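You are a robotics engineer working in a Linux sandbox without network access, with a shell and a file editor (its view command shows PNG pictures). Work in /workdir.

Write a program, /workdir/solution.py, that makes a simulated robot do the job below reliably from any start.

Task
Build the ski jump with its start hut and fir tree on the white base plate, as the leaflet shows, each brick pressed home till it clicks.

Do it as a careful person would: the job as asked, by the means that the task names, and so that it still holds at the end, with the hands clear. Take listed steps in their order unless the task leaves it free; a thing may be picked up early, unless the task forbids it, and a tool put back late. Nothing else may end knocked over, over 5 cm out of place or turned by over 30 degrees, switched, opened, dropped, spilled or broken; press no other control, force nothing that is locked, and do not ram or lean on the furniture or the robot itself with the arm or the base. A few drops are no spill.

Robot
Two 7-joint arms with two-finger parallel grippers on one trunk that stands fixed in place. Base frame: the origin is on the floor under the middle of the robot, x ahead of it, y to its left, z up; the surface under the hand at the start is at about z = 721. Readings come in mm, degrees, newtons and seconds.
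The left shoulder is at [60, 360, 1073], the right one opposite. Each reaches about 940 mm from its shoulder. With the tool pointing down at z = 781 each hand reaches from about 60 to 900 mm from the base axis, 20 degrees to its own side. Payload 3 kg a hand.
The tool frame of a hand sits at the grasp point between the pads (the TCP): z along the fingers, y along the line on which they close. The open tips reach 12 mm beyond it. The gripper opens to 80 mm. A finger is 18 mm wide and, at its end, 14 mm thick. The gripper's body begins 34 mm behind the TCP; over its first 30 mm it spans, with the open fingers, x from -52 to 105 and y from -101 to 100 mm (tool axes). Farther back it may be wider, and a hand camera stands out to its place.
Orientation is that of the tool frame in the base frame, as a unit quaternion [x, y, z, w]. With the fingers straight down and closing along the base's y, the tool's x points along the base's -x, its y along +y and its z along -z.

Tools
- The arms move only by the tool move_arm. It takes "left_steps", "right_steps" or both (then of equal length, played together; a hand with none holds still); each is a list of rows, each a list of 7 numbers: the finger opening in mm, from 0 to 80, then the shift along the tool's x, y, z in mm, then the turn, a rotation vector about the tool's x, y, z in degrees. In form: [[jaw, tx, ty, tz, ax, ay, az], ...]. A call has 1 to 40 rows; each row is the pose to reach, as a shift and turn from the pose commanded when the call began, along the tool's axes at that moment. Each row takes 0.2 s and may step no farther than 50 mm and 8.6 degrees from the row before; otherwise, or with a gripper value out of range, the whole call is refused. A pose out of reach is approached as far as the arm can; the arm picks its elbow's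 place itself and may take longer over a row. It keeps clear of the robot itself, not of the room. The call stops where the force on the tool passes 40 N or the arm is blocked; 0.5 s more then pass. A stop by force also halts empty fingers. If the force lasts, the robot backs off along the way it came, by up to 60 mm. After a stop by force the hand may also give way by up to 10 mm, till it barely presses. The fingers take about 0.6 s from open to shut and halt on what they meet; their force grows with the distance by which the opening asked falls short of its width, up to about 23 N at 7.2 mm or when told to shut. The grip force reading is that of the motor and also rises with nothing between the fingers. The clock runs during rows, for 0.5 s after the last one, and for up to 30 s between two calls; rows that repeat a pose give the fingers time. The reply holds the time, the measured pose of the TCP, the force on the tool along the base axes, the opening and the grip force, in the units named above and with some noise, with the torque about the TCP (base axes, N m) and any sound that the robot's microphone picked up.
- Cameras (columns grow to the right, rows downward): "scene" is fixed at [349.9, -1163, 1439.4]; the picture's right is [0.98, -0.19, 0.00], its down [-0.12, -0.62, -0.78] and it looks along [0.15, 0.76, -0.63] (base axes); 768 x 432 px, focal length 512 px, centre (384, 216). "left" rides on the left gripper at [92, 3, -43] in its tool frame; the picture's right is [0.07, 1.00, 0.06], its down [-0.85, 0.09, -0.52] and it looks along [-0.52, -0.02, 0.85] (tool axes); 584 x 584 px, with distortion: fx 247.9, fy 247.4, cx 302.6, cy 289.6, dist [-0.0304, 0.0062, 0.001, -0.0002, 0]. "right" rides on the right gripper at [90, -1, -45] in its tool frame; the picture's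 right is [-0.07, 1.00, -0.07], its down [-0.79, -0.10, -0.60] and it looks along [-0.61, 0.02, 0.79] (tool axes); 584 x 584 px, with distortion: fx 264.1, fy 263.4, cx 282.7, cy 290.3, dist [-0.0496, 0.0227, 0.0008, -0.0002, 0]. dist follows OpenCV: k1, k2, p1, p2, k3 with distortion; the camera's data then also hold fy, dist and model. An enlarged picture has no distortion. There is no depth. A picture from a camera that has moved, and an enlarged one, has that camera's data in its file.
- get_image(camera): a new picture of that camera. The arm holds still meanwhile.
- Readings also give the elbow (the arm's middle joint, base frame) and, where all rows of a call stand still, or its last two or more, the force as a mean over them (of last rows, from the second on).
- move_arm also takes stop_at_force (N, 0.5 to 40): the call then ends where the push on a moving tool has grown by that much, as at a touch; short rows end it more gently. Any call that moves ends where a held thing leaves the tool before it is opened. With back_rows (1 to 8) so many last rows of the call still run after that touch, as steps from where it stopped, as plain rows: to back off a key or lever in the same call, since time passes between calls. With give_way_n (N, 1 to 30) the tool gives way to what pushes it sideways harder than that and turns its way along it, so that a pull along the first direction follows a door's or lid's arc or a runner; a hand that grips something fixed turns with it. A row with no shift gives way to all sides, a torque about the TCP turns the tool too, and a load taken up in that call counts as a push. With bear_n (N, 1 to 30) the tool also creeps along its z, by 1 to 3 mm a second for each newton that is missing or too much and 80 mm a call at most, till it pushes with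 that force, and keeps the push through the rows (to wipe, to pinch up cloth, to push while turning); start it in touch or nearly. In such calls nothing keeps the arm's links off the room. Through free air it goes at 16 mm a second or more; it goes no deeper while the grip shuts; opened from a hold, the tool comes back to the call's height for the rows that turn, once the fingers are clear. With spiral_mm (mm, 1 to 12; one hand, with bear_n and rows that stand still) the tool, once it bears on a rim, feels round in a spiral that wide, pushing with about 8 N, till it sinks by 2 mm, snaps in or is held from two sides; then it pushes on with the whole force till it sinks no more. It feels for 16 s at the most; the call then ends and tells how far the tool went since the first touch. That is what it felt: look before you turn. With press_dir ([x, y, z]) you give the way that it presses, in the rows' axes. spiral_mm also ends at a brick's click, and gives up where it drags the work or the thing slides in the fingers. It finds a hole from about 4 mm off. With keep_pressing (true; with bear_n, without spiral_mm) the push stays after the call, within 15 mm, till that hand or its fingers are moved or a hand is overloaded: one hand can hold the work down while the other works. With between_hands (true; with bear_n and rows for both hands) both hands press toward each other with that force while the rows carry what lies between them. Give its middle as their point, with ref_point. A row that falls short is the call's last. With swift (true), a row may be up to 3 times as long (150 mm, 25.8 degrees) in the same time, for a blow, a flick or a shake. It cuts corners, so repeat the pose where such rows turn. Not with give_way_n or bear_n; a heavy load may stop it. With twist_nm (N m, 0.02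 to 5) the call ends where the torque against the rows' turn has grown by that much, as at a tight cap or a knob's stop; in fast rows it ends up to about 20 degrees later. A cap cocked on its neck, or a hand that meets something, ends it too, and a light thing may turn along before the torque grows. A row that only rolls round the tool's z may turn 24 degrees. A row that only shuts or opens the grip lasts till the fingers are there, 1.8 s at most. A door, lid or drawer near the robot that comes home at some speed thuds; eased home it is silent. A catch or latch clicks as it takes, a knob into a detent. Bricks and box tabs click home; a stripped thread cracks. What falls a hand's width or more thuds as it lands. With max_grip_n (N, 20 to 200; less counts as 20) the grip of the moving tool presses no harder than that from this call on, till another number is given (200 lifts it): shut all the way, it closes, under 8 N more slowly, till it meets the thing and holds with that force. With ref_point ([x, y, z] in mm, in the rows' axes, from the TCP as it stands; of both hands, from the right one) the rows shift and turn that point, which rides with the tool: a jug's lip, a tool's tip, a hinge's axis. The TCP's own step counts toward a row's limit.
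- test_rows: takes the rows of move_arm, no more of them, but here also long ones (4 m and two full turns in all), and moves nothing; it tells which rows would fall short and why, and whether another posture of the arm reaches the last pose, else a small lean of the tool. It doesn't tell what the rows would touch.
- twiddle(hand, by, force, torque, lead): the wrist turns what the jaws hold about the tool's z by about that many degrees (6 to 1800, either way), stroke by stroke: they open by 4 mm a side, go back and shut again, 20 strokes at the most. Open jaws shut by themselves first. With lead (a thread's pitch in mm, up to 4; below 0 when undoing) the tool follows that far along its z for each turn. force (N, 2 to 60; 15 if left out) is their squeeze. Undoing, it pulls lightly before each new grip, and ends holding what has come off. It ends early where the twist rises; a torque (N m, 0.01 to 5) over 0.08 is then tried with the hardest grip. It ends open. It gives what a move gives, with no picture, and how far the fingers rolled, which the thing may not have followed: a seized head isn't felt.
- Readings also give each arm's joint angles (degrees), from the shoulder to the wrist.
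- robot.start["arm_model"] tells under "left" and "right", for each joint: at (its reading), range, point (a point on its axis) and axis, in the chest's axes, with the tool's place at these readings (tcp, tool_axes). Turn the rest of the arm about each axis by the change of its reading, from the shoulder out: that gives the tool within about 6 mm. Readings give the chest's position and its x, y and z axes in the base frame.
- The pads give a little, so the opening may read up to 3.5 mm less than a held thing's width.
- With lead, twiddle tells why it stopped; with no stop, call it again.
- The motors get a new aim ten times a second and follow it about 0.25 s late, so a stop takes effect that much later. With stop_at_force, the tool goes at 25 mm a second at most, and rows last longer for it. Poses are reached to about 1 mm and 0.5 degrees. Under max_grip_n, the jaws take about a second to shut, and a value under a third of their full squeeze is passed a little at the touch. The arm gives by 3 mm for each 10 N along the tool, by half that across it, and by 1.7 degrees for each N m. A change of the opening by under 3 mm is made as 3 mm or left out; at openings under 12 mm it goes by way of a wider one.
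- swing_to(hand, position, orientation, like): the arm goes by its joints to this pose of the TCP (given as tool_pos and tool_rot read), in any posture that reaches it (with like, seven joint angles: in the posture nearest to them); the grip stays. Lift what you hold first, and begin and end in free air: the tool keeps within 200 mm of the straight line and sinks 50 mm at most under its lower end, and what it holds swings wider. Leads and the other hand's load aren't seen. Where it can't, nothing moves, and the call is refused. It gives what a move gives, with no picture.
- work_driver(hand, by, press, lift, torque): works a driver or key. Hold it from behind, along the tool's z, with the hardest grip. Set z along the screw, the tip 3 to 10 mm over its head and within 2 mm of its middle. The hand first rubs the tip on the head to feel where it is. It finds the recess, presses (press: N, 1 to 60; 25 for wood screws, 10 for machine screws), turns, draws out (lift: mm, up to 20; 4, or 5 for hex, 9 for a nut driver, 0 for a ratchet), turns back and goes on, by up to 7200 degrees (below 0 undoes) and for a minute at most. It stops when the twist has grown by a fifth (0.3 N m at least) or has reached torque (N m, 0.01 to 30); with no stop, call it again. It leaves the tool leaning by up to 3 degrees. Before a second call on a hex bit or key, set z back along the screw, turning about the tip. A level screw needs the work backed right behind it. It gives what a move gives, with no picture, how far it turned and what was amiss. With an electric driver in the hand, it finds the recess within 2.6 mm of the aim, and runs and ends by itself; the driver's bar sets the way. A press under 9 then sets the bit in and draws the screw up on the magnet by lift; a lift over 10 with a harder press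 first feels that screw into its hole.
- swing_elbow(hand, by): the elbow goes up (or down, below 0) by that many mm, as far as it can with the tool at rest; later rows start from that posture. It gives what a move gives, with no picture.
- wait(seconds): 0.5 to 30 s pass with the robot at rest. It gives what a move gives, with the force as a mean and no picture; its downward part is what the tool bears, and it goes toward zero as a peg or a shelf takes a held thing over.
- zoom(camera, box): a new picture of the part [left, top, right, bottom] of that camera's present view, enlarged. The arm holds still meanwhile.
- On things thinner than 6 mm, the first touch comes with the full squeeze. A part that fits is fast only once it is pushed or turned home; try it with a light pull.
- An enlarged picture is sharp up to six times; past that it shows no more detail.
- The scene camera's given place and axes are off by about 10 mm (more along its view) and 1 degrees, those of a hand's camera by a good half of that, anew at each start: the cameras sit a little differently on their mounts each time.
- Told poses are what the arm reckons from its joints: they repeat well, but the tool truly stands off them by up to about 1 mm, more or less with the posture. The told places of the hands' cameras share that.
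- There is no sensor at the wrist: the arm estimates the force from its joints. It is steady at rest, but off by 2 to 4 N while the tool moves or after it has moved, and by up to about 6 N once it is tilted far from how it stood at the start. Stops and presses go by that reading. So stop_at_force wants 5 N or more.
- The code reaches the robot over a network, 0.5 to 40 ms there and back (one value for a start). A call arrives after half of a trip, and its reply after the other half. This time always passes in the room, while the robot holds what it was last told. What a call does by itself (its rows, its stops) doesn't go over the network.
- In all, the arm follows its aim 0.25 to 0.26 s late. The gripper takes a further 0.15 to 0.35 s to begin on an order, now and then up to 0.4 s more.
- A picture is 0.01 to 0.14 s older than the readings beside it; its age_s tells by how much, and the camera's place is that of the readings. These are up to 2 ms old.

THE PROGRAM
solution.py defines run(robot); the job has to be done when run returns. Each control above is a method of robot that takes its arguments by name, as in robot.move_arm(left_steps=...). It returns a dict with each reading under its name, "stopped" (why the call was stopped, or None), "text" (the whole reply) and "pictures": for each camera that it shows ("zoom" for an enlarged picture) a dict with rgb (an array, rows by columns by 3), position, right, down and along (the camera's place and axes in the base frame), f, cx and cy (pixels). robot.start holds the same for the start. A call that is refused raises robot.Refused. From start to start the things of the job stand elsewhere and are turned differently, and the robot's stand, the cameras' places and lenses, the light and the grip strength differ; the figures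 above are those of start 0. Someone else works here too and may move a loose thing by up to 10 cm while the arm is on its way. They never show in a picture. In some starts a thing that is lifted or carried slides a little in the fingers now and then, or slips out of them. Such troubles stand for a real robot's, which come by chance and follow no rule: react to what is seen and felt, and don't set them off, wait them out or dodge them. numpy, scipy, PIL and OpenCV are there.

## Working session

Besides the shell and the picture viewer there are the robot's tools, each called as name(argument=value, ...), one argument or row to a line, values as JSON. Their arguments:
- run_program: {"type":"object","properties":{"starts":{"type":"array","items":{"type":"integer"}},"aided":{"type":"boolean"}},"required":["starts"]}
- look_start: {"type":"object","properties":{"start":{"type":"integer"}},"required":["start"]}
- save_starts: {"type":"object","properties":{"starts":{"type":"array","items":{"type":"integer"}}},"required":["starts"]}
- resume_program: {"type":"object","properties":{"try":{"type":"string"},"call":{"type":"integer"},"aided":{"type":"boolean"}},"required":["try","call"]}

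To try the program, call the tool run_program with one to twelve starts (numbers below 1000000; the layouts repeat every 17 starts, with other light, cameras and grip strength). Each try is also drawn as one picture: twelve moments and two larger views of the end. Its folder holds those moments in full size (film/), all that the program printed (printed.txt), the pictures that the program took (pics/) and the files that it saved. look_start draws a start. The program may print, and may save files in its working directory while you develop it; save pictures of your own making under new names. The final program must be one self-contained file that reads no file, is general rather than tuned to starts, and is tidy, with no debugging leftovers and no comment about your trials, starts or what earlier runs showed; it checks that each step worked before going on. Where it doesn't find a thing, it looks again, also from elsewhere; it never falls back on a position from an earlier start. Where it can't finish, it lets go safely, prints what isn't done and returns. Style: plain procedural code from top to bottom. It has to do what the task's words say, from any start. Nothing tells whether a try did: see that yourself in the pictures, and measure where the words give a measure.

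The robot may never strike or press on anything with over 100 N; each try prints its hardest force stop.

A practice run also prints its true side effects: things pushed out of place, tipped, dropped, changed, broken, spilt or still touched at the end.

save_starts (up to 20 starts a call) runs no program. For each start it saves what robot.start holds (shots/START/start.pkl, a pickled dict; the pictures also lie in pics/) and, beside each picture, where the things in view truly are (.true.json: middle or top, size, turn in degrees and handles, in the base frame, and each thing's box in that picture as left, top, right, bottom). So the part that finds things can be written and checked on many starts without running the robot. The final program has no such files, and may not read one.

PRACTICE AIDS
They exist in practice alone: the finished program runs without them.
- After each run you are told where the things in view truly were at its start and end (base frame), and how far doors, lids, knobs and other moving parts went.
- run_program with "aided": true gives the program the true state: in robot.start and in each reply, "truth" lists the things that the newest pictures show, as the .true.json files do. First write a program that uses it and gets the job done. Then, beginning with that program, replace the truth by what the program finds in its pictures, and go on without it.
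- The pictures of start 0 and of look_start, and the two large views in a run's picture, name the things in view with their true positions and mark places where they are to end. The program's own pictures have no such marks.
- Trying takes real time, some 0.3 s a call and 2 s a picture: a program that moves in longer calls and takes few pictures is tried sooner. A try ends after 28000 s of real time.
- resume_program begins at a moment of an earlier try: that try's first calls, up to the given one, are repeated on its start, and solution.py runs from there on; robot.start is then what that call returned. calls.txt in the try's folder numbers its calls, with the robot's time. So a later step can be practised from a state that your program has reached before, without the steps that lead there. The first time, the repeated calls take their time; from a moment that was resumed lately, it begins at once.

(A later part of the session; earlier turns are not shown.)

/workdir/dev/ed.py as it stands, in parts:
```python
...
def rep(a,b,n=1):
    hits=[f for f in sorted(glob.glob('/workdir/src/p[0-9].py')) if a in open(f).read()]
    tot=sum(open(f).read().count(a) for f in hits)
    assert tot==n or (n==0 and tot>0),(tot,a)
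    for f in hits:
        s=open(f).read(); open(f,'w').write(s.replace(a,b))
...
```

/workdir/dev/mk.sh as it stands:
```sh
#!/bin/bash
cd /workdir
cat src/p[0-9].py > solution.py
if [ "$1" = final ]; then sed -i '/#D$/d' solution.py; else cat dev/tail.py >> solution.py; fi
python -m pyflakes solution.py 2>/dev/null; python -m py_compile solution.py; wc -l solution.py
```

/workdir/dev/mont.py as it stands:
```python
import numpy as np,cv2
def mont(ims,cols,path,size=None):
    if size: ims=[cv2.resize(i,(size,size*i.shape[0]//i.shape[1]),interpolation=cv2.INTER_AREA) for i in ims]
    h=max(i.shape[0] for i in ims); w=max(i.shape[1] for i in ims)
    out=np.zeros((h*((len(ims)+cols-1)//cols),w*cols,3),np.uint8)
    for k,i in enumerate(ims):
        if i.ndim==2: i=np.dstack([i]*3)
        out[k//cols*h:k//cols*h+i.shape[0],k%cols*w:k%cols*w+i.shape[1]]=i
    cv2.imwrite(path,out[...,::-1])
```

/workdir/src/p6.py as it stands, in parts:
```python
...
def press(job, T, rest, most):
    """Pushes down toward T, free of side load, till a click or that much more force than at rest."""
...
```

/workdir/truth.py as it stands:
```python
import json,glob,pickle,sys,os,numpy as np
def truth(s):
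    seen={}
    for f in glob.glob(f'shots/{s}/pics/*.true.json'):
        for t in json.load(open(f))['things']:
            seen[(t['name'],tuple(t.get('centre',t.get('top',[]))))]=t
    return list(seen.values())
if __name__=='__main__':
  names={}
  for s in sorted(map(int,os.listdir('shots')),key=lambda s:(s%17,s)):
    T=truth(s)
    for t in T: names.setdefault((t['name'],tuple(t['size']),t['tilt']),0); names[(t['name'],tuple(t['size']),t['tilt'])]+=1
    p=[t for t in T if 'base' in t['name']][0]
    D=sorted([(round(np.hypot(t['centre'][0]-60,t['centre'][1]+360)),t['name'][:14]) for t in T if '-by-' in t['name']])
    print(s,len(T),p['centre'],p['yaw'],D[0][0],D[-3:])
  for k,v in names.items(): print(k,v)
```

```bash
cd /workdir; cat src/p3.py src/p4.py
```

```text
# ---------------------------------------------------------------- the hand and its way

def hand_pose(position, side, tilt=0):
    """Fingers down, the camera toward the heading `side`; a tilt above 0 raises the camera."""
    return level(*position, side) @ motion([0, 0, 0, 180, 0, 0]) @ motion([0, 0, 0, 0, tilt, 0])


def side_of(T):
    return heading(T[:, 1]) + 90


def twist_of(T):
    """About how far the wrist's last joint is from the middle of its range."""
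    return wrap(side_of(T) - heading(T[:3, 3] - SHOULDER) - 225)


def strain_of(T):
    """0 for an easy pose of the hand, up to 1 at the end of the arm's reach or twist."""
    out, axis = T[:3, 3] - SHOULDER, T[:3, 2]
    stretch = norm(out - 207 * axis - 88 * unit(out - (out @ axis) * axis))
    return max(0, (stretch - 685) / 30, (abs(twist_of(T)) - 125) / 35)


def measured(reply, hand="right"):
    return pose(reply[hand + "_tool_pos"], Rotation.from_quat(reply[hand + "_tool_rot"]).as_matrix())


def miss_of(job, T):
    """How far the hand is off the pose T, along and about the base axes."""
    return np.r_[job["tool"][:3, 3] - T[:3, 3], vec(job["tool"] @ inv(T))[3:]]


def hand_shape(jaw, margin=2):
    """What the hand hides from its own camera."""
    outline = [[0, jaw / 2 + y + margin * np.sign(y - 1), z + margin]
               for y, z in ((0, TIP), (14, TIP), (28, -25), (28, -36), (0, -36))]
    fingers = [prism(np.array(outline) * [1, way, 1], X, -9 - margin, 9 + margin, 50)[1] for way in (1, -1)]
    return dict(solids=[*fingers, box([-26, -104, -100], [26, 104, -31])])


def lattice(xs, ys, zs):
    return np.array(np.meshgrid(xs, ys, zs)).reshape(3, -1).T


def hand_points(job, jaw, held=None):
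    """Points all over the hand, its camera, the wrist and a held piece, in the tool's frame."""
    finger = lattice(np.linspace(-9, 9, 5), np.linspace(0, 14, 4), np.linspace(-34, TIP, 8))
    finger[:, 1] = jaw / 2 + finger[:, 1] * np.interp(finger[:, 2], [-25, TIP], [26 / 14, 1])
    body = lattice(np.linspace(-24, 24, 5), np.linspace(-102, 102, 19), [-34])
    camera = apply(job["mount"], lattice([-15, 0, 15], [-15, 0, 15], [-28, -14, 0]))
    wrist = [radius * circle(24) - Z * back for radius, back in ((50, 95), (95, 125), (95, 200))]
    points = [finger, finger * [1, -1, 1], body, body * [1.5, 1, 2.5], camera, *wrist]
    return np.vstack(points + ([shell(held, 0)] if held else []))


def clearance(points, T, parts, margin):
    """The least height of the hand's points, at the pose T, over the widened parts."""
    points = apply(T, points)
    return (points[:, 2] - skyline(points, parts, margin)).min()


def model_parts(job):
    return [(shape, job["plate"] @ at) for shape, at in job["model"]]


def obstacles(job, spare=None):
    return job["easel"] + model_parts(job) + parts_of(piece for piece in job["loose"] if piece is not spare)


def rows_for(start, poses, jaw, stride, turn=7.5):
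    rows, last = [], start
    for T in poses:
        change = np.r_[T[:3, 3] - last[:3, 3], vec(T @ inv(last))[3:]]
        n = int(max(norm(change[:3]) / stride, norm(change[3:]) / turn) * 0.999) + 1
        rows += [[float(jaw), *vec(inv(start) @ nudged(last, change * (k + 1) / n)).tolist()] for k in range(n)]
        last = T
    return rows


def move(job, poses, jaw=None, stride=40, hold=0, **options):
    """Moves the right hand straight through the poses, and keeps track of its aim; False if it was stopped."""
    job["jaw"] = job["jaw"] if jaw is None else min(jaw, 80)
    rows = rows_for(job["aim"], poses, job["jaw"], stride)
    path = [job["aim"] @ motion(row[1:]) for row in rows + rows[-1:] * hold]
    for leg in (path[k:k + 40] for k in range(0, len(path), 40)):
        reply = job["robot"].move_arm(right_steps=rows_for(job["aim"], leg, job["jaw"], 49, 8.5), **options)
        job.update(reply=reply, tool=measured(reply), force=np.array(reply["right_wrist_force"]))
        if "heard" in reply: print("   heard", reply["heard"])  #D
        if reply["stopped"]:
            print("   STOP", reply["clock"], reply["stopped"], job["tool"][:3, 3], job["force"])  #D
            line = [job["aim"] @ motion(row[1:]) for row in rows_for(job["aim"], leg, 0, 0.3, 0.1)]
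            nearest = min(line, key=lambda T: norm(miss_of(job, T)))
            job["aim"] = nearest if "row's line" in reply["text"] else job["tool"]
            return False
        job["aim"] = leg[-1]
    return True


def raised(T, by):
    return level(z=by) @ T


def route(job, goal, jaw):
    """Poses that lead up, over everything on the table, and down to the goal, within the wrist's range."""
    ends = job["aim"], goal
    sides = [heading(T[:3, 3] - SHOULDER) + 225 + twist_of(T) for T in ends]
    leans = [vec(inv(hand_pose(T[:3, 3], side)) @ T) for T, side in zip(ends, sides)]
    shift = goal[:3, 3] - ends[0][:3, 3]
    n = int(max(norm(shift) / 39, np.hypot(sides[1] - sides[0], norm(leans[1] - leans[0])) / 7.3)) + 1
    path = [hand_pose(ends[0][:3, 3] + t * shift, sides[0] + t * (sides[1] - sides[0]))
            @ motion(leans[0] + t * (leans[1] - leans[0])) for t in np.linspace(0, 1, n + 1)]
    points = np.vstack([hand_points(job, jaw, job["held"]), hand_points(job, job["reply"]["right_opening"])])
    tall = job["easel"] + model_parts(job)
    floor = max(T[2, 3] + max(10 - clearance(points, T, tall, 10), job["table"] + 52 - apply(T, points)[:, 2].min())
                for T in path)
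    return [raised(T, max(0, floor - T[2, 3])) for T in path] + [goal]


def can_reach(job, goal):
    path = route(job, goal, 40)
    rows = rows_for(job["aim"], path[:-2:2] + path[-2:], job["jaw"], 400, 60)
    return "right hand would fall short" not in job["robot"].test_rows(right_steps=rows)


def travel(job, goal, jaw=None):
    """Takes the hand to the goal through free air; False if it didn't get there."""
    path = route(job, goal, job["reply"]["right_opening"] if jaw is None else jaw)
    if path[0][2, 3] > job["tool"][2, 3] + 5 and not move(job, path[:1], stride=25):
        return False
    moved = move(job, path[1:], jaw, hold=2)
    print("     at", job["tool"][:3, 3].round(), "off", miss_of(job, goal).round(1), "tw", round(twist_of(goal)), np.round(job["reply"]["right_joint angles"]))  #D
    if norm(miss_of(job, goal)) > 3:
        job["aim"] = job["tool"]
    return moved and norm(miss_of(job, goal)) < 8


def right_elbow(job):
    """Brings the elbow back up, high over the table, if it has wandered to the side."""
    if abs(job["reply"]["right_joint angles"][2]) > 55:
        high = hand_pose(SHOULDER + [600, 0, 20], 225)
        travel(job, high)
        try:
            reply = job["robot"].swing_to(hand="right", position=high[:3, 3].tolist(), like=[0, 15, 0, 100, 0, 65, -45],
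                                          orientation=Rotation.from_matrix(high[:3, :3]).as_quat().tolist())
        except job["robot"].Refused:
            print("   swing refused")  #D
            return
        job.update(reply=reply, tool=measured(reply), aim=measured(reply))
        print("   swung", reply["right_joint angles"], miss_of(job, high), reply["text"][-200:])  #D


def look(job, points=None, margin=2):
    """An undistorted picture from the hand, enlarged on the points."""
    size = job["lens"]["rgb"].shape[0]
    middle, half = np.full(2, size / 2), size / 2
    if points is not None:
        uv = np.clip(pixels(dict(job["lens"], cam=job["tool"] @ job["mount"] @ job["fix"]), points), 0, size)
        half = np.clip(0.52 * np.ptp(uv, axis=0).max(), size / 12, size / 2)
        middle = np.clip((uv.min(0) + uv.max(0)) / 2, half, size - half)
    frame = np.clip(np.r_[middle - half, middle + half], 0, size).round().tolist()
    reply = job["robot"].zoom(camera="right", box=frame)
    view = make_view(reply["pictures"]["zoom"])
    view["truth"] = reply.get("truth")  #D
    view["tool"] = view["told"] @ inv(job["mount"])
    view["screens"] = [(hand_shape(job["reply"]["right_opening"] + 2, margin), view["tool"])]
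    view["cam"] = view["told"] @ job["fix"]
    return view


# ---------------------------------------------------------------- finding things

CARD_UP = np.array([0, 0.5, 0.866])
CARD_FOOT = 5.5 * Z
CARD = dict(edges=prism([CARD_FOOT + across * X + up * CARD_UP for across, up in
                         ((-210, 0), (210, 0), (210, 300), (-210, 300))], np.cross(X, CARD_UP), -0.1, 0, 6)[0], solids=[])
EASEL = dict(solids=[prism([[0, -12, 0], [0, 175, 0], [0, 175, 272], [0, 145, 272]], X, -220, 220, 500)[1]],
             size=np.array([440, 350, 272]))


def paper_in(view):
    """How white each place in the picture is, from 0 to 1, with print and stud holes left out."""
    lit = cv2.morphologyEx(cv2.GaussianBlur(view["rgb"].astype(np.float32), (0, 0), 1), cv2.MORPH_CLOSE, np.ones((9, 9)))
    return np.clip((lit.min(2) / (lit.max(2) + 1) - 0.66) / 0.12, 0, 1) * np.clip((lit.min(2) - 80) / 50, 0, 1)


def plate_guesses(view, height):
    """Places where the view shows a bright patch of the plate's size, the best first."""
    grid = square(np.r_[SHOULDER[:2] + [500, 0], height], 600, 5)
    uv = pixels(view, grid)
    bright = sample(view["rgb"].min(2).astype(np.float32) * paper_in(view), uv)
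    merit = (ndimage.uniform_filter(bright, 22) - ndimage.uniform_filter(bright, 50)) * framed(view, uv)
    peaks = (merit == ndimage.maximum_filter(merit, 30)) & (merit > 10)
    return grid[peaks][np.argsort(-merit[peaks])[:4]]


def find_plate(job):
    """Looks over the table from several high places till the bare plate is seen."""
    for x, y, side in ((420, -380, 195), (380, -200, 215), (450, -520, 170), (600, -350, 180)):
        travel(job, hand_pose([x, y, SHOULDER[2]], side), 80)
        for guess in plate_guesses(look(job), job["table"] + 10):
            T = find_lattice(look(job, guess + 160 * circle(8)), guess)
            if T is not None:
                job.update(plate=level(*T[:3, 3], heading(T[:, 0])), table=T[2, 3], model=alone("base plate"))
                return True
    return False


def card_in(job, view):
    """The leaflet's pose behind the plate, as a white sheet with the table round its foot, and a score."""
    paper = cv2.GaussianBlur(paper_in(view), (0, 0), 3) - 0.5
    inner = [a * X + b * CARD_UP for a in np.linspace(-195, 195, 7) for b in np.linspace(20, 285, 5)]
    outer = [a * X - 15 * CARD_UP for a in np.linspace(-195, 195, 7)]
    outer += [a * X + b * CARD_UP for a in (-230, 230) for b in (0, 30, 80, 130)]
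    weights = np.r_[np.full(len(inner), 1 / len(inner)), np.full(len(outer), -1 / len(outer))]
    grid, guesses = square(job["plate"][:3, 3], 500, 12).reshape(-1, 3), []
    for yaw in range(-180, 180, 3):
        back = level(yaw=yaw)[:3, 1]
        feet = grid[(unit(grid * [1, 1, 0]) @ back > 0.1) & ((grid - job["plate"][:3, 3]) @ back > 40)]
        if len(feet):
            uv = pixels(view, feet[:, None] + apply(level(yaw=yaw), inner + outer))
            merit = (sample(paper, uv) * framed(view, uv)) @ weights
            guesses.append((merit.max(), level(*feet[merit.argmax()], yaw)))
    guesses = sorted(guesses, key=lambda guess: -guess[0])[:4]
    fits = [fit([view], [(CARD, np.eye(4))], T @ level(x, y), UPRIGHT, (12, 8, 5, 3, 2))[:2]
            for _, T in guesses for x in (-15, 0, 15) for y in (-8, 4)]
    return max(fits, key=lambda result: result[1])


def find_leaflet(job):
    """Finds the leaflet's stand, to keep clear of it and to build the model the way round that it shows."""
    middle = job["plate"][:3, 3]
    best = None, 0
    for turn in (35, 0, 65):
        side = heading(middle - SHOULDER) + 180 + turn
        travel(job, hand_pose(np.r_[apply(level(*middle, side), 170 * X)[:2], SHOULDER[2]], side, -20), 80)
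        best = max(best, card_in(job, look(job)), key=lambda result: result[1])
        print("leaflet", vec(best[0]) if best[1] else None, best[1])  #D
        if best[1] > 0.5:
            break
    if best[1] < 0.2:
        return False
    job["easel"] = [(EASEL, best[0])]
    if len(job["model"]) == 1 and best[0][:, 1] @ job["plate"][:, 1] < 0:
        job["plate"] = job["plate"] @ level(yaw=180)
    return True


def calibrate(job):
    """Finds where the camera truly sits on the hand, from views of the plate that must all agree."""
    sights, mounts = [], []
    x = np.r_[np.zeros(6), job["plate"][:3, 3], heading(job["plate"][:, 0])]

    def disagreement(x):
        errors = [vec(inv(level(*x[6:])) @ told @ motion(x[:6]) @ seen) * [1, 1, 1, 3, 3, 3] for told, seen in sights]
        return np.concatenate([*errors, 0.005 * x[:6]])

    stations = [(180, 0, 0), (270, 0, -50), (270, -20, 0), (270, 25, 0), (270, 0, 50), (350, 0, 0),
                (320, 15, 20), (230, -15, 0), (200, 20, -20)]
    for side, tilt, across in stations:
        T = job["plate"] @ hand_pose([0, 0, 0], side, tilt)
        T[:3, 3] += job["plate"][:3, 3] - apply(T @ job["mount"] @ job["fix"], [across, -45, 215])
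        travel(job, raised(T, max(0, 20 - clearance(hand_points(job, 80), T, job["easel"], 20))), 80)
        view = look(job, apply(job["plate"], lattice([-115, 115], [-85, 85], [10])))
        mounts.append(vec(inv(job["tool"] @ job["mount"]) @ view["told"]))
        T = find_lattice(view, job["plate"][:3, 3] + 10 * Z)
        print("cal", None if T is None else vec(T))  #D
        if T is not None:
            T = T @ level(yaw=0 if T[:, 0] @ job["plate"][:, 0] > 0 else 180)
            sights.append((view["told"], inv(view["cam"]) @ T))
            x = least_squares(disagreement, x, loss="soft_l1", f_scale=0.5).x
            job.update(fix=motion(x[:6]), plate=level(*x[6:]), table=x[8])
            if (abs(disagreement(x)[:-6]).reshape(-1, 6).max(1) < 1.5).sum() >= 6:
                job["mount"] = job["mount"] @ motion(np.mean(mounts, axis=0))
                print("calibrated", x, abs(disagreement(x)[:-6]).reshape(-1, 6).max(1), np.std(mounts, axis=0))  #D
                return True
    return False


def parts_left(job):
    return [step[:2] for step in STEPS[len(job["model"]) - 1:]]


def scan(job, view, centre, half):
    """Brings the list of loose pieces up to date with what the view shows near the centre."""
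    fixed = job["easel"] + [(shape, raised(T, 1)) for shape, T in model_parts(job)]
    view = dict(view, screens=view["screens"] + fixed)
    for old in list(job["loose"]):
        if on_show(view, old, [piece for piece in job["loose"] if piece is not old]):
            if fit([view], alone(old["kind"]), old["T"], UPRIGHT)[1] < 0.42:
                print("   gone", old["kind"], old["T"][:2, 3])  #D
                forget(job, old)
    for new in detect(view, np.r_[centre[:2], job["table"]], half + 40, parts_left(job)):
        rivals = [old for old in job["loose"] if overlap(new, old)]
        twins = [old for old in rivals if old["kind"] == new["kind"] and norm(old["T"] - new["T"], axis=0)[3] < 6]
        if twins:
            old, yaw = twins[0], heading(twins[0]["T"][:, 0])
            yaw += wrap(heading(new["T"][:, 0]) - yaw, SHAPES[new["kind"]]["period"])
            old.update(T=level(*new["T"][:3, 3], yaw), weight=max(old["weight"], new["weight"]))
            old["tints"].append(new["tint"])
        elif all(new["weight"] > old["weight"] for old in rivals):
            for old in rivals:
                forget(job, old)
            job["loose"].append(dict(new, tints=[new["tint"]]))
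            print("   new", new["kind"], vec(new["T"])[[0, 1, 5]].round(), round(new["score"], 2), round(np.angle(new["tint"], 1)), round(abs(new["tint"]), 2), [old["kind"] for old in rivals])  #D


def forget(job, piece):
    job["loose"] = [other for other in job["loose"] if other is not piece]


def matches(job, colour, kind):
    """The loose pieces that are of this colour, when all of their kind share out the colours still needed."""
    colours = [c for c, k in parts_left(job) if k == kind]
    pieces = [piece for piece in job["loose"] if piece["kind"] == kind]
    gaps = np.array([[colour_gap(np.mean(piece["tints"]), c) - 0.001 * piece["weight"] for piece in pieces]
                     for c in colours])
    return [pieces[k] for i, k in zip(*linear_sum_assignment(gaps)) if colours[i] == colour and gaps[i, k] < 0.2]


def missing(job):
    left = parts_left(job)
    return [part for part in sorted(set(left)) if len(matches(job, *part)) < left.count(part)]


def search(job, near, kinds, views):
    """Looks down on the table, from the given places outward, till no piece of these kinds is missing."""
    grid = square(np.r_[job["plate"][:2, 3], job["table"]], 800, 20)
    spots = grid.reshape(-1, 3)
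    unseen = 1.0 * (abs(norm(spots[:, :2] - SHOULDER[:2], axis=1) - 590) < 380) * (spots[:, 0] > 150)
    unseen[skyline(spots, job["easel"], 0) > 0] = 0
    for count in range(views):
        if not any(kind in kinds for _, kind in missing(job)):
            return
        leads = near or [job["plate"][:3, 3]] + [piece["T"][:3, 3] for piece in job["loose"]]
        likely = unseen * sum(np.exp(-(norm((spots - lead)[:, :2], axis=1) / 130) ** 2) for lead in leads)
        spot = spots[ndimage.uniform_filter(likely.reshape(grid.shape[:2]), 11).argmax()]
        out = (spot - SHOULDER) * [1, 1, 0]
        stand = SHOULDER * [1, 1, 0] + unit(out) * np.clip(norm(out) - 50, 320, 740) + Z * (job["table"] + 320)
        travel(job, hand_pose(stand, heading(out) + 180 + 25 * (count % 3)), 80)
        view = look(job, spot + 175 * circle(8))
        print("search", spot)  #D
        scan(job, view, spot, 170)
        covered = framed(view, pixels(view, spots[:, None] + 45 * circle(4) + 15 * Z)).all(1)
        unseen[covered & (abs(spots - spot).max(1) < 190)] *= 0.03
        unseen[abs(spots - spot).max(1) < 110] *= 0.5


def locate_model(job, view, screens=()):
    """The pose of the plate, with what is built on it, as this view shows it; None if it isn't there."""
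    for reaches in ((2, 1.2, 0.8), (6, 4, 3, 2, 1.2, 0.8)):
        T = fit([view], job["model"], job["plate"], (0, 1, 2, 5), reaches, screens)[0]
        T, score, n = fit([view], job["model"], T, ANY, (0.8, 0.5, 0.4), screens)
        print("   model", vec(inv(job["plate"]) @ T), round(score, 2), n)  #D
        if score > 0.38:
            job["plate"] = level(*T[:3, 3], heading(T[:, 0]))
            return T
    return None
```

```bash
cd /workdir; cat src/p5.py src/p6.py; cat dev/tail.py
```

```text
# ---------------------------------------------------------------- taking a piece

def seat_of(step):
    """A step's piece as it is to sit, in the plate's frame."""
    _, _, i, j, plates, yaw = step
    return level(PITCH * (i - 6), PITCH * (j - 4), FLAT * (plates + 1), yaw)


def building_grips(job, step):
    """The grips with which a piece can be set in: (cost, tool in the piece's frame, width)."""
    shape, seat = SHAPES[step[1]], job["plate"] @ seat_of(step)
    height, grips = shape["size"][2], []
    tips = [2.8] if shape["form"] == "tile" else [1.4] if height < TALL else [(0.36 if shape["form"] == "slope" else 0.44) * height, 0.62 * height]
    for side in (0, 90, 180, 270):
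        length, width = shape["size"][[1, 0] if side % 180 else [0, 1]]
        if width < 20 or (shape["form"] == "slope" and side % 180):
            continue
        cam = raised(seat, 26) @ hand_pose([0, 0, TIP + tips[0]], side) @ job["mount"] @ job["fix"]
        seen = seen_edges(model_parts(job), cam[:3, 3])[:, :3]
        seen = seen[framed(job["lens"], pixels(dict(job["lens"], cam=cam), seen))]
        for tip in tips:
            for shift in (0, length / 8, -length / 8):
                G = level(yaw=side) @ hand_pose([shift, 0, TIP + tip], 0)
                points = hand_points(job, width + 8)
                slack = STUD_H - tip + 0.5 if shape["form"] == "tile" else -1
                if clearance(points, seat @ G, obstacles(job), 2) > -slack and strain_of(seat @ G) < 1:
                    cost = 1500 / (len(seen) + 1) + strain_of(seat @ G) + abs(shift) / 4 + (tip - tips[0]) / 4
                    grips.append((cost + width / 100, G, width))
    return grips


def room_for(job, piece, T, width):
    """A safe opening for the hand at T round this piece, and a cost for how tight it is; None if there is none."""
    for spare, margin, cost in ((14, 5, 0), (10, 2.5, 0.3), (6, 1.5, 0.8)):
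        if width + spare <= 80 and clearance(hand_points(job, width + spare), T, obstacles(job, piece), margin) > margin / 2:
            return width + spare, cost
    return None


def direct_grasps(job, piece, at, grips):
    """Ways to take the piece, lying at the pose `at`, in one of the building grips; the best first."""
    grasps = []
    for turn in range(0, 360, SHAPES[piece["kind"]]["period"]):
        for cost, G, width in grips:
            T = at @ level(yaw=turn) @ G
            room = strain_of(T) < 1 and room_for(job, piece, T, width)
            if room:
                cost += room[1] + strain_of(T) + abs(twist_of(T) - 60) / 400
                grasps.append(dict(piece=piece, G=level(yaw=turn) @ G, held=inv(G), width=width, jaw=room[0], cost=cost))
    return sorted(grasps, key=lambda grasp: grasp["cost"])


def rough_grasps(job, piece):
    """Ways to get hold of a piece at all, also aslant and askew; the best first."""
    shape, grasps = SHAPES[piece["kind"]], []
    for side in range(0, 360, 15):
        skew = abs(wrap(side, 90))
        length, width = shape["size"][[0, 1] if abs(wrap(side, 180)) < 45 else [1, 0]]
        span = width / np.cos(np.radians(skew)) + 30 * np.tan(np.radians(skew))
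        for tilt in (0, 15, 25, 35, 45, -12) if skew < 45 else ():
            for shift in (0, length / 2 - 9, 9 - length / 2):
                G = hand_pose(apply(level(yaw=side - wrap(side, 90)), shift * X), side, tilt) @ level(z=-8)
                G = raised(G, 1.5 + shape["size"][2] // 30 * 12 - apply(G, lattice([-9, 9], [0], [TIP]))[:, 2].min())
                T = piece["T"] @ G
                room = strain_of(T) < 1 and room_for(job, piece, T, span)
                if room:
                    cost = room[1] + strain_of(T) + abs(tilt) / 40 + skew / 15 + abs(shift) / 30
                    cost += shape["form"] == "slope" and abs(wrap(side, 180)) > 45
                    grasps.append(dict(piece=piece, G=G, held=inv(G), width=width, jaw=room[0], cost=cost))
    return sorted(grasps, key=lambda grasp: grasp["cost"])


def first_reachable(job, grasps):
    return next((grasp for grasp in grasps[:12] if can_reach(job, grasp["piece"]["T"] @ grasp["G"])), None)


def let_go(job, lift=0):
    """Takes the load off the hand, opens it a little and lifts it off."""
    move(job, [raised(job["tool"], lift)])
    print("   unload", job["force"])  #D
    move(job, [job["aim"]], job["reply"]["right_opening"] + 9, hold=1)
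    job["held"] = None
    move(job, [raised(job["aim"], 30)], stride=15)


def take(job, grasp):
    """Looks at the piece from close by, grips it and lifts it; False if it has moved or isn't held."""
    piece, before = grasp["piece"], grasp["piece"]["T"]
    T = before @ grasp["G"]
    lowest = apply(T, hand_points(job, grasp["jaw"]))[:, 2].min()
    print("  take", piece["kind"], vec(before)[[0, 1, 5]], "twist", round(twist_of(T)), "cost", round(grasp["cost"], 2), "jaw", grasp["jaw"], "G", vec(grasp["G"] @ motion([0, 0, 0, 180, 0, 0])))  #D
    if not travel(job, raised(T, job["table"] + 56 - lowest), grasp["jaw"]):
        return False
    view = look(job, before[:3, 3] + 75 * circle(8) + 15 * Z)
    scan(job, view, before[:3, 3], 75)
    at, score, _ = fit([view], alone(piece["kind"]), piece["T"], (0, 1, 2, 5), screens=obstacles(job, piece))
    print("   seen", vec(inv(before) @ at)[[0, 1, 2, 5]], round(score, 2))  #D
    T = raised(at, np.clip(at[2, 3] - before[2, 3], -0.8, 0.8) + before[2, 3] - at[2, 3]) @ grasp["G"]
    if score < 0.45:
        forget(job, piece)
        return False
    if norm(vec(inv(before) @ at)) > 8 or clearance(hand_points(job, grasp["jaw"]), T, obstacles(job, piece), 0.5) < 0:
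        return False
    above = raised(T, job["tool"][2, 3] - T[2, 3] - 4)
    if not move(job, [above, raised(T, 3), raised(T, 1), T], stride=5, hold=1, stop_at_force=8):
        move(job, [above])
        return False
    print("   down", vec(inv(T) @ job["tool"]), job["force"])  #D
    move(job, [T], 0, hold=1)
    print("   shut", job["reply"]["right_opening"], job["reply"]["right_grasp_force"], job["force"])  #D
    if job["reply"]["right_opening"] < grasp["width"] - 5:
        move(job, [T], grasp["jaw"])
        move(job, [above])
        return False
    forget(job, piece)
    job["held"] = dict(piece, T=grasp["held"])
    return move(job, [raised(T, 8), raised(T, 56)], stride=25) and holding(job)


def holding(job):
    return job["reply"]["right_opening"] > 8


def free_spots(job, near):
    """Open places on the table, among the things that were seen on it; the best first."""
    spots = square(np.r_[job["plate"][:2, 3], job["table"]], 500, 15).reshape(-1, 3)
    spots = spots[[cv2.pointPolygonTest(job["ground"], (spot[0], spot[1]), True) > 15 for spot in spots]]
    spots = spots[abs(norm(spots[:, :2] - SHOULDER[:2], axis=1) - 550) < 190]
    room = sum(skyline(spots, obstacles(job), margin) < 0 for margin in range(20, 75, 5))
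    merit, best = room - norm(spots - near, axis=1) / 150, []
    for k in np.argsort(-merit):
        if room[k] and len(best) < 10 and all(norm(spots[k] - other) > 35 for other in best):
            best.append(spots[k])
    return best


def put_down(job, grips=()):
    """Sets the held piece on an open place, if possible so that it can be taken in one of the grips."""
    held, opening = job["held"], job["reply"]["right_opening"]
    points = hand_points(job, opening + 10, held)
    choices = []
    for spot in free_spots(job, job["tool"][:3, 3]):
        for yaw in range(0, 360, 30):
            at = level(*spot, yaw)
            T = at @ inv(held["T"])
            if strain_of(T) < 0.8 and clearance(points, T, obstacles(job), 6) > 3:
                onward = min([grasp["cost"] for grasp in direct_grasps(job, held, at, grips)] + [9])
                choices.append((onward + abs(twist_of(T) - twist_of(job["tool"])) / 500, T, at))
        if choices and (not grips or min(choice[0] for choice in choices) < min(grip[0] for grip in grips) + 1):
            break
    for _, T, at in sorted(choices, key=lambda choice: choice[0])[:8]:
        if can_reach(job, T):
            print("  put down", vec(at))  #D
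            if not travel(job, raised(T, 52)):
                return False
            move(job, [raised(T, height) for height in (4, 2.5, 1.5, 0.5)], stride=5, stop_at_force=6)
            let_go(job)
            job["loose"].append(dict(held, T=at))
            return True
    return False


def fetch(job, step):
    """Gets the step's piece into the hand in a building grip, or does one thing that leads there."""
    colour, kind = step[:2]
    grips = building_grips(job, step)
    pieces = matches(job, colour, kind)
    grasps = [grasp for piece in pieces for grasp in direct_grasps(job, piece, piece["T"], grips)]
    grasp = first_reachable(job, sorted(grasps, key=lambda grasp: grasp["cost"]))
    if grasp:
        job["trail"] = [grasp["piece"]["T"][:3, 3]]
        return take(job, grasp)
    for piece in sorted(job["loose"], key=lambda other: min(norm(other["T"][:3, 3] - p["T"][:3, 3]) for p in pieces))[:5]:
        grasp = first_reachable(job, rough_grasps(job, piece))
        if grasp:
            job["trail"] = [piece["T"][:3, 3]]
            if take(job, grasp):
                put_down(job, grips if piece["kind"] == kind else ())
            break
    return False


# ---------------------------------------------------------------- setting a piece in

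def plate_outline(job):
    return apply(job["plate"], lattice([-100, 0, 100], [-68, 0, 68], [10]))


def find_in_hand(job):
    """Measures how the piece lies in the fingers; False if it isn't seen there."""
    held = job["held"]
    view = look(job, apply(job["tool"], np.vstack([shell(held, 7) + rise * Z for rise in (-5, 5)])), margin=-0.5)
    fits = []
    for slide in ([0, 0, 0], [0, 5, 0], [5, 0, 0], [-5, 0, 0], [0, 2, 12], [0, 2, -12], [0, -4, 0]):
        guess = view["tool"] @ motion([slide[0], 0, slide[1], 0, slide[2], 0]) @ held["T"]
        guess = fit([view], alone(held["kind"]), guess, ANY, (3, 2, 1.2, 0.8))[0]
        fits.append(fit([view], alone(held["kind"]), guess, ANY, (0.8, 0.5, 0.4)))
        if fits[-1][1] > 0.65:
            break
    T, score, _ = max(fits, key=lambda result: result[1])
    print("   in hand", vec(inv(view["tool"] @ held["T"]) @ T), round(score, 2), len(fits))  #D
    if score > 0.4:
        held["T"] = inv(view["tool"]) @ T
    return score > 0.4


def engage(job, T):
    """Dabs the held piece onto its studs till it sinks onto them instead of resting on their tops."""
    aim = T
    for _ in range(3):
        aim = nudged(aim, -0.5 * miss_of(job, T) * [1, 1, 0, 1, 1, 1])
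        move(job, [raised(aim, height) for height in (5.5, 5.5, 4.5, 3.5, 2.2, 0.8)])
        print("    dab", miss_of(job, T), job["force"], "aim", aim[:2, 3] - T[:2, 3])  #D
        if miss_of(job, T)[2] < 3.6:
            return True
    return False


def press(job, T, rest, most):
    """Pushes down toward T, free of side load, till a click or that much more force than at rest."""
    most = min(most, 35 - rest[2])
    while "click" not in job["reply"].get("heard", "") and not job["reply"]["stopped"]:
        load = job["force"] - rest
        if load[2] > most - 1 or job["aim"][2, 3] < T[2, 3] - 13:
            break
        move(job, [level(*load[:2] / 8, -min(1.8, (most + 1 - load[2]) / 3)) @ job["aim"]])
        print("    press", round(job["aim"][2, 3] - T[2, 3], 1), miss_of(job, T), job["force"] - rest)  #D
    return "click" in job["reply"].get("heard", "")


def set_in(job, step):
    """Brings the held piece over its studs and presses it on. Tells whether it was left there."""
    shape, held, seat = SHAPES[step[1]], job["held"], seat_of(step)
    studs = round(np.prod(shape["size"][:2]) / PITCH ** 2)
    around = apply(seat, circle(4) * (shape["size"] / 2 + 3))
    beside = skyline(around, job["model"], 0) > seat[2, 3] + STUD_H + 1
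    away = -2 * job["plate"][:3, :3] @ seat[:3, :3] @ (beside @ circle(4))
    for attempt, offset in enumerate([0 * X, 0 * X, *(0.7 * circle(4))]):
        hover = raised(job["plate"] @ seat @ inv(held["T"]), 28)
        if not (move(job, [hover], stride=12, hold=2) if attempt else travel(job, hover)) or not holding(job):
            return False
        if not find_in_hand(job):
            return False
        view = look(job, np.vstack([plate_outline(job), apply(job["plate"], around)]))
        plate = locate_model(job, view, [(shape, view["tool"] @ held["T"])])
        if plate is None:
            return False
        T = plate @ level(*offset) @ seat @ inv(held["T"])
        slack = clearance(hand_points(job, job["reply"]["right_opening"] + 2), T, model_parts(job), 0)
        print("   slack", round(slack, 1), "side", round(wrap(side_of(inv(plate) @ T))), "twist", round(twist_of(T)), job["reply"]["right_joint angles"])  #D
        move(job, [level(*away[:2], 26) @ T, level(*away[:2], 7) @ T, raised(T, 5.8)], stride=8, hold=2)
        print("    steer", miss_of(job, T), job["force"])  #D
        rest = job["force"]
        if engage(job, T):
            job["clicked"] = press(job, T, rest, min(4 + 5 * studs, job["reply"]["right_grasp_force"] + 1))
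            let_go(job, max(0, 1 - slack - miss_of(job, T)[2]))
            return True
        move(job, [job["tool"], raised(job["tool"], 3)])
    return False


def press_home(job, step):
    """Presses on a piece's top with the shut fingers. Tells whether it clicked."""
    shape, seat = SHAPES[step[1]], job["plate"] @ seat_of(step)
    points, choices = hand_points(job, 0), []
    middle = shape["studs"].mean(0) if len(shape["studs"]) else shape["size"] * Z
    for side in (0, 90, 180, 270):
        for shift in (0, 3, -3):
            T = seat @ level(*middle, side) @ hand_pose([shift, 0, TIP], 0)
            if strain_of(T) < 1 and clearance(points, T, obstacles(job), 1) > 0.5:
                choices.append((abs(shift) + abs(twist_of(T) - twist_of(job["tool"])) / 90, T))
    if not choices:
        return False
    T = min(choices, key=lambda choice: choice[0])[1]
    if not travel(job, raised(T, 25), 0):
        return False
    move(job, [raised(T, 5)], stride=5, hold=1, stop_at_force=8)
    clicked = press(job, T, 34)
    move(job, [job["tool"], raised(job["tool"], 25)], stride=15)
    move(job, [job["aim"]], 60, hold=1)
    return clicked


def seated(job, step):
    """How a piece stands off its seat, as (x, y, z) of its worst corner; None if it isn't seen there."""
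    shape, seat = SHAPES[step[1]], seat_of(step)
    corners = lattice([-0.5, 0.5], [-0.5, 0.5], [0, 1]) * shape["size"]
    view = look(job, np.vstack([plate_outline(job), apply(job["plate"] @ seat, 1.3 * corners)]))
    plate = locate_model(job, view, [(shape, job["plate"] @ seat)])
    if plate is None:
        return None
    T, score, _ = max((fit([view], alone(step[1]), plate @ raised(seat, rise), ANY, (1.5, 1, 0.6, 0.5), model_parts(job))
                       for rise in (0.3, 3)), key=lambda result: result[1])
    print("   seated", vec(inv(plate @ seat) @ T), round(score, 2))  #D
    return abs(apply(inv(plate @ seat) @ T, corners) - corners).max(0) if score > 0.4 else None


def build_step(job, step):
    colour, kind = step[:2]
    for _ in range(10):
        search(job, job["trail"], [kind], 16)
        if not matches(job, colour, kind):
            return False
        right_elbow(job)
        if fetch(job, step) and set_in(job, step):
            for _ in range(3):
                off = seated(job, step)
                if off is not None and off[2] < 1.2 and job["clicked"]:
                    job["model"].append((SHAPES[kind], seat_of(step)))
                    return True
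                job["clicked"] |= press_home(job, step)
            return False
        if job["held"] and not (holding(job) and put_down(job)):
            return False
    return False


def run(robot):
    start = robot.start
    job = dict(robot=robot, reply=start, tool=measured(start), aim=measured(start), jaw=80, held=None,
               lens=start["pictures"]["right"], fix=np.eye(4), table=721.0, model=[], easel=[], loose=[], trail=[])
    job["mount"] = inv(job["tool"]) @ told_camera(job["lens"])

    left = measured(start, "left")
    park = [raised(left, max(0, SHOULDER[2] - left[2, 3])), hand_pose([400, -SHOULDER[1], SHOULDER[2]], 180)]
    robot.move_arm(left_steps=rows_for(left, park, 80, 45))

    if not (find_plate(job) and find_leaflet(job) and calibrate(job) and find_leaflet(job)):
        print("Nothing is built: the base plate or the leaflet wasn't found.")
        return
    search(job, [], KINDS, 24)
    print("missing", missing(job), len(job["loose"]), job["reply"]["clock"])  #D
    seen = [piece["T"][:3, 3] for piece in job["loose"]] + [*plate_outline(job), job["easel"][0][1][:3, 3]]
    job["ground"] = cv2.convexHull(np.float32(seen)[:, :2].copy())
    for step in STEPS:
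        print("STEP", step, job["reply"]["clock"]); dump(job)  #D
        if not build_step(job, step):
            print("Not built:", ", ".join(" ".join(part) for part in parts_left(job)))
            break
    move(job, [raised(job["tool"], 120)])

np.set_printoptions(suppress=True, precision=2, linewidth=200)
_run = run
def run(robot):
    import traceback
    try:
        _run(robot)
    except Exception:
        print(traceback.format_exc())
    print(' ' * 2500)
def dump(job):
    import pickle
    pickle.dump({k: v for k, v in job.items() if k not in ('robot', 'lens', 'reply')}, open(f'job{len(job["model"]) - 1:02d}.pkl', 'wb'))
```

```bash
cd /workdir; dev/lg 017_start0 | grep -v -E '^ (press|steer|dab|at|model|new) ' | tail -45; echo ======; dev/lg 017_start2 | sed -n '/^STEP/,$p' | head -70
```

```text
 unload [0.5 0 -0.4]
 seated [0.39 0.14 -0.14 0.07 0.05 0.07] 0.84
STEP ('blue', '2x3 slope', 7.5, 2, 0, 0) 145.7
 take 2x3 slope [388.32 -248.65 -58.68] twist 58 cost 1.37 jaw 45.7 G [0 0 19.01 -0 0 0 ]
 seen [-0.78 -0.07 -0.09 0.43] 0.9
 down [0.14 0.49 -0.06 0.06 0.1 0.16] [-0.3 -0.4 0.6]
 shut 31.0 23.1 [-0.3 -0.4 0.6]
 in hand [-0.64 0.09 -0.19 0.1 0.14 -0.08] 0.9 1
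 slack 2.9 side 0 twist 100 [-7.3, 27.8, -5.9, 132.7, 8.1, 19.7, -150.3]
 heard click
 unload [-0.4 -0.3 0.1]
 seated [-0.28 0.12 -0.16 0.47 0.42 -0.31] 0.86
STEP ('grey', '2x2 brick', 1, 2, 6, 0) 171.2
 take 2x2 brick [586.51 -702.83 51.98] twist 40 cost 1.38 jaw 45.7 G [0 0 20.55 -0 -0 180 ]
 seen [0.5 0.06 -0.44 -0.15] 0.86
 down [0.51 0.33 -0.28 0.26 -0 0.03] [1.4 -0.8 -0.8]
 shut 31.0 22.8 [1.4 -0.8 -0.9]
 in hand [0.25 0.05 -0.06 0.04 -0.12 0.03] 0.9 1
 slack 42.9 side 180 twist -88 [44.8, 19.7, -44.5, 147.5, 37.8, 22.7, 16.0]
 heard click
 unload [0.9 0.2 -0.4]
 seated [-0.49 0.02 0.43 -0.58 0.56 0.03] 0.84
STEP ('blue', '2x3 slope', 5.5, 2, 3, 0) 195.9
 take 2x3 slope [701.52 -611.58 59.76] twist 36 cost 1.92 jaw 41.7 G [0 0 19.01 -0 -0 180 ]
 seen [0.82 -0.2 -0.62 -0.39] 0.86
 down [0.38 0.01 -0.59 0.14 0.21 0.13] [-0.2 1.2 -0.4]
 shut 31.0 22.8 [-0.1 1.3 -0.4]
 in hand [0.53 0.15 -0.37 0.08 -0.04 0.41] 0.92 1
 slack 22.3 side 180 twist -83 [32.5, 29.8, -39.0, 135.9, 44.0, 26.8, 6.1]
 heard click
 unload [0.8 0.8 2.9]
 seated [-0.61 0.07 -0.95 0.36 2.6 0.32] 0.79
Traceback (most recent call last):
 File "solution.py", line 1140, in run
 _run(robot)
 ~~~~^^^^^^^
 File "solution.py", line 1130, in run
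 if not build_step(job, step):
 ~~~~~~~~~~^^^^^^^^^^^
 File "solution.py", line 1104, in build_step
 job["clicked"] |= press_home(job, step)
 ~~~~~~~~~~^^^^^^^^^^^
 File "solution.py", line 1071, in press_home
 clicked = press(job, T, 34)
TypeError: press() missing 1 required positional argument: 'most'
======
STEP ('grey', '2x4 brick', 2, 2, 0, 0) 64.4
 at [660 -360 1093] off [-0.4 -0.1 -0.2 -0.1 0.1 0 ] tw 0 [-113 -27 102 104 28 72 -64]
 swung [4.8, 8.2, -5.1, 104.8, 0.9, 67.1, -45.8] [0.1 0.4 0.2 0.11 0.04 0.18] angles: [4.8, 8.2, -5.1, 104.8, 0.9, 67.1, -45.8]
right_elbow: [186.1, -356.9, 1373.9]
chest position: [0.0, 0.3, 1072.9]
chest axes: [[1.0, 0.0001, 0.0], [-0.0001, 1.0, -0.0001], [0.0, 0.0001, 1.0]]
 take 2x4 brick [823.7 -724.76 92.32] twist 88 cost 2.74 jaw 54.85673069193331 G [4.43 1.19 16.57 -49.79 -6.55 -157.91]
 at [821 -722 792] off [-1.4 -1.8 0.4 -0.2 0.2 -0.3] tw 88 [-16 72 -12 53 -28 38 -105]
 seen [0.18 -0.24 -0.05 0.01] 0.9
 down [1.43 1.15 0.45 -0.23 0.11 0.11] [-0.2 -2.4 1 ]
 shut 31.6 43.7 [-0.2 -2.4 1 ]
 put down [489.34 -279.68 720.62 0 0 120 ]
 at [486 -277 788] off [-0.1 -0.8 -0.8 0.1 -0.1 -0.3] tw 79 [80 40 -63 148 -66 -2 -42]
 unload [0.5 -0.6 1.6]
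 at [659 -360 1093] off [-0.7 -0.3 -0.3 -0.2 -0.1 -0.2] tw 0 [42 11 -45 105 8 67 -50]
 swung [6.3, 8.2, -6.7, 104.9, 1.1, 67.0, -45.6] [-0.2 -0.3 -0.1 0.11 0.04 -0.08] t_joint angles: [6.3, 8.2, -6.7, 104.9, 1.1, 67.0, -45.6]
right_elbow: [186.0, -356.0, 1374.0]
chest position: [0.0, 0.1, 1072.9]
chest axes: [[1.0, 0.0, 0.0], [0.0, 1.0, 0.0001], [0.0, -0.0001, 1.0]]
 take 2x4 brick [489.34 -279.68 120 ] twist 64 cost 1.51 jaw 45.7 G [0 0 20.55 -0 -0 180 ]
 at [489 -280 789] off [-0.1 -0.1 -0 -0.1 -0.1 -0 ] tw 64 [7 18 3 148 -4 14 -106]
 gone 2x4 brick [489.34 -279.68]
 new 2x4 brick [492 -283 133] 0.87 0 0.02 []
 seen [-1.52 0.12 0.24 -0.63] 0.17
 take 2x4 brick [491.68 -283.1 132.99] twist 78 cost 1.54 jaw 45.7 G [0 0 20.55 -0 -0 180 ]
 at [492 -284 789] off [0.5 -0.9 0.1 -0.2 -0.2 0.2] tw 78 [3 18 6 148 -8 14 -118]
 seen [-0.23 0.11 0.06 0.01] 0.86
 down [0.3 0.35 0.63 -0.01 0.26 -0.22] [-0.6 -0.4 0.7]
 shut 30.6 44.5 [-0.6 -0.4 0.7]
 STOP 118.8 stopped in row 29 (right hand): the held thing left the tool; the commanded pose is now the measured one [557.8 -351.5 791 ] [-0.1 -0.5 0.5]
 at [558 -352 791] off [0.1 -0.6 15.4 -0.1 0.1 0 ] tw -110 [36 28 -30 135 35 25 41]
Not built: grey 2x4 brick, grey 2x2 brick, red 2x4 brick, blue 2x3 slope, grey 2x2 brick, blue 2x3 slope, blue tile, blue 2x3 slope, yellow 3x4 plate, orange 2x2 slope, red window, red window, brown 2x2 brick, black 2x4 plate, red
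```

```bash
cd /workdir; cat dev/ed.py; cat > /tmp/e.py <<'EOF'
exec(open('/workdir/dev/ed.py').read())
rep("clicked = press(job, T, 34)", 'clicked = press(job, T, job["force"], 34)')
rep("return np.concatenate([*errors, 0.005 * x[:6]])", "return np.concatenate([*errors, 0.03 * x[:3], 0.3 * x[3:6]])")
rep('if off is not None and off[2] < 1.2 and job["clicked"]:', 'if off is not None and off.max() < 3 and job["clicked"]:')
EOF
python /tmp/e.py; dev/mk.sh; cat dev/off.py
```

```text
import glob
def rep(a,b,n=1):
    hits=[f for f in sorted(glob.glob('/workdir/src/p[0-9].py')) if a in open(f).read()]
    tot=sum(open(f).read().count(a) for f in hits)
    assert tot==n or (n==0 and tot>0),(tot,a)
    for f in hits:
        s=open(f).read(); open(f,'w').write(s.replace(a,b))
def fn(name,new):
    import re
    for f in sorted(glob.glob('/workdir/src/p[0-9].py')):
        s=open(f).read(); m=re.search(r'^def '+name+r'\(.*?(?=\n\n\n|\n\n\Z|\n\Z)',s,re.S|re.M)
        if m:
            e=m.end()+(3 if not new.strip() and s[m.end():m.end()+3]=='\n\n\n' else 0)
            open(f,'w').write(s[:m.start()]+new.strip('\n')+s[e:]); return
    raise KeyError(name)
1146 solution.py
import glob,json,time,pickle,sys
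for f in sorted(glob.glob('/workdir/src/p[0-9].py')): exec(compile(open(f).read(),f,'exec'))
exec(open('/workdir/dev/mont.py').read())
sys.path.insert(0,'/workdir')
from truth import truth
np.set_printoptions(suppress=True,precision=2,linewidth=170)
def load(f):
    p=json.load(open(f[:-4]+'.json')); p['rgb']=np.ascontiguousarray(cv2.imread(f)[...,::-1]); return make_view(p)
def zooms(d): return [load(f) for f in sorted(glob.glob(f'/workdir/runs/{d}/pics/*_zoom.png'))]
def draw(view,parts,zoom=1,col=(0,255,255),im=None):
    if im is None: im=cv2.resize(view['rgb'],None,fx=zoom,fy=zoom,interpolation=cv2.INTER_CUBIC)
    if parts:
      uv=pixels(view,seen_edges(parts,view['cam'][:3,3],view['screens'])[:,:3])
      for u in (uv+.5)*zoom-.5:
        if abs(u).max()<5000: cv2.circle(im,tuple(int(a) for a in np.round(u*8)),6,col,-1,cv2.LINE_AA,3)
    return im
import re
def calls(d): return [(int(a),float(b),c) for a,b,c in re.findall(r'(\d+) ([\d.]+) s (\w+)',open(f'/workdir/runs/{d}/calls.txt').read())]
def jobof(d,k): return pickle.load(open(f'/workdir/runs/{d}/job{k:02d}.pkl','rb'))
def zfile(d,n): return sorted(glob.glob(f'/workdir/runs/{d}/pics/*_zoom.png'),key=lambda f:int(f.split('/')[-1].split('_')[0]))[n]
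def zview(d,n,job,jaw=40,mg=2):
    v=load(zfile(d,n)); v['tool']=v['told']@inv(job['mount']); v['cam']=v['told']@job['fix']; v['screens']=[(hand_shape(jaw,mg),v['tool'])]; return v
def step_zoom(d):
    clocks=[float(l.split()[-1]) for l in open(f'/workdir/runs/{d}/printed.txt') if l.startswith('STEP')]
    C=calls(d); out=[]
    for c in clocks:
        k=max(i for i,a in enumerate(C) if a[1]<=c+.051 and a[2]=='move_arm')
        out.append(sum(a[2]=='zoom' for a in C[:k+2])-1)
    return out
```

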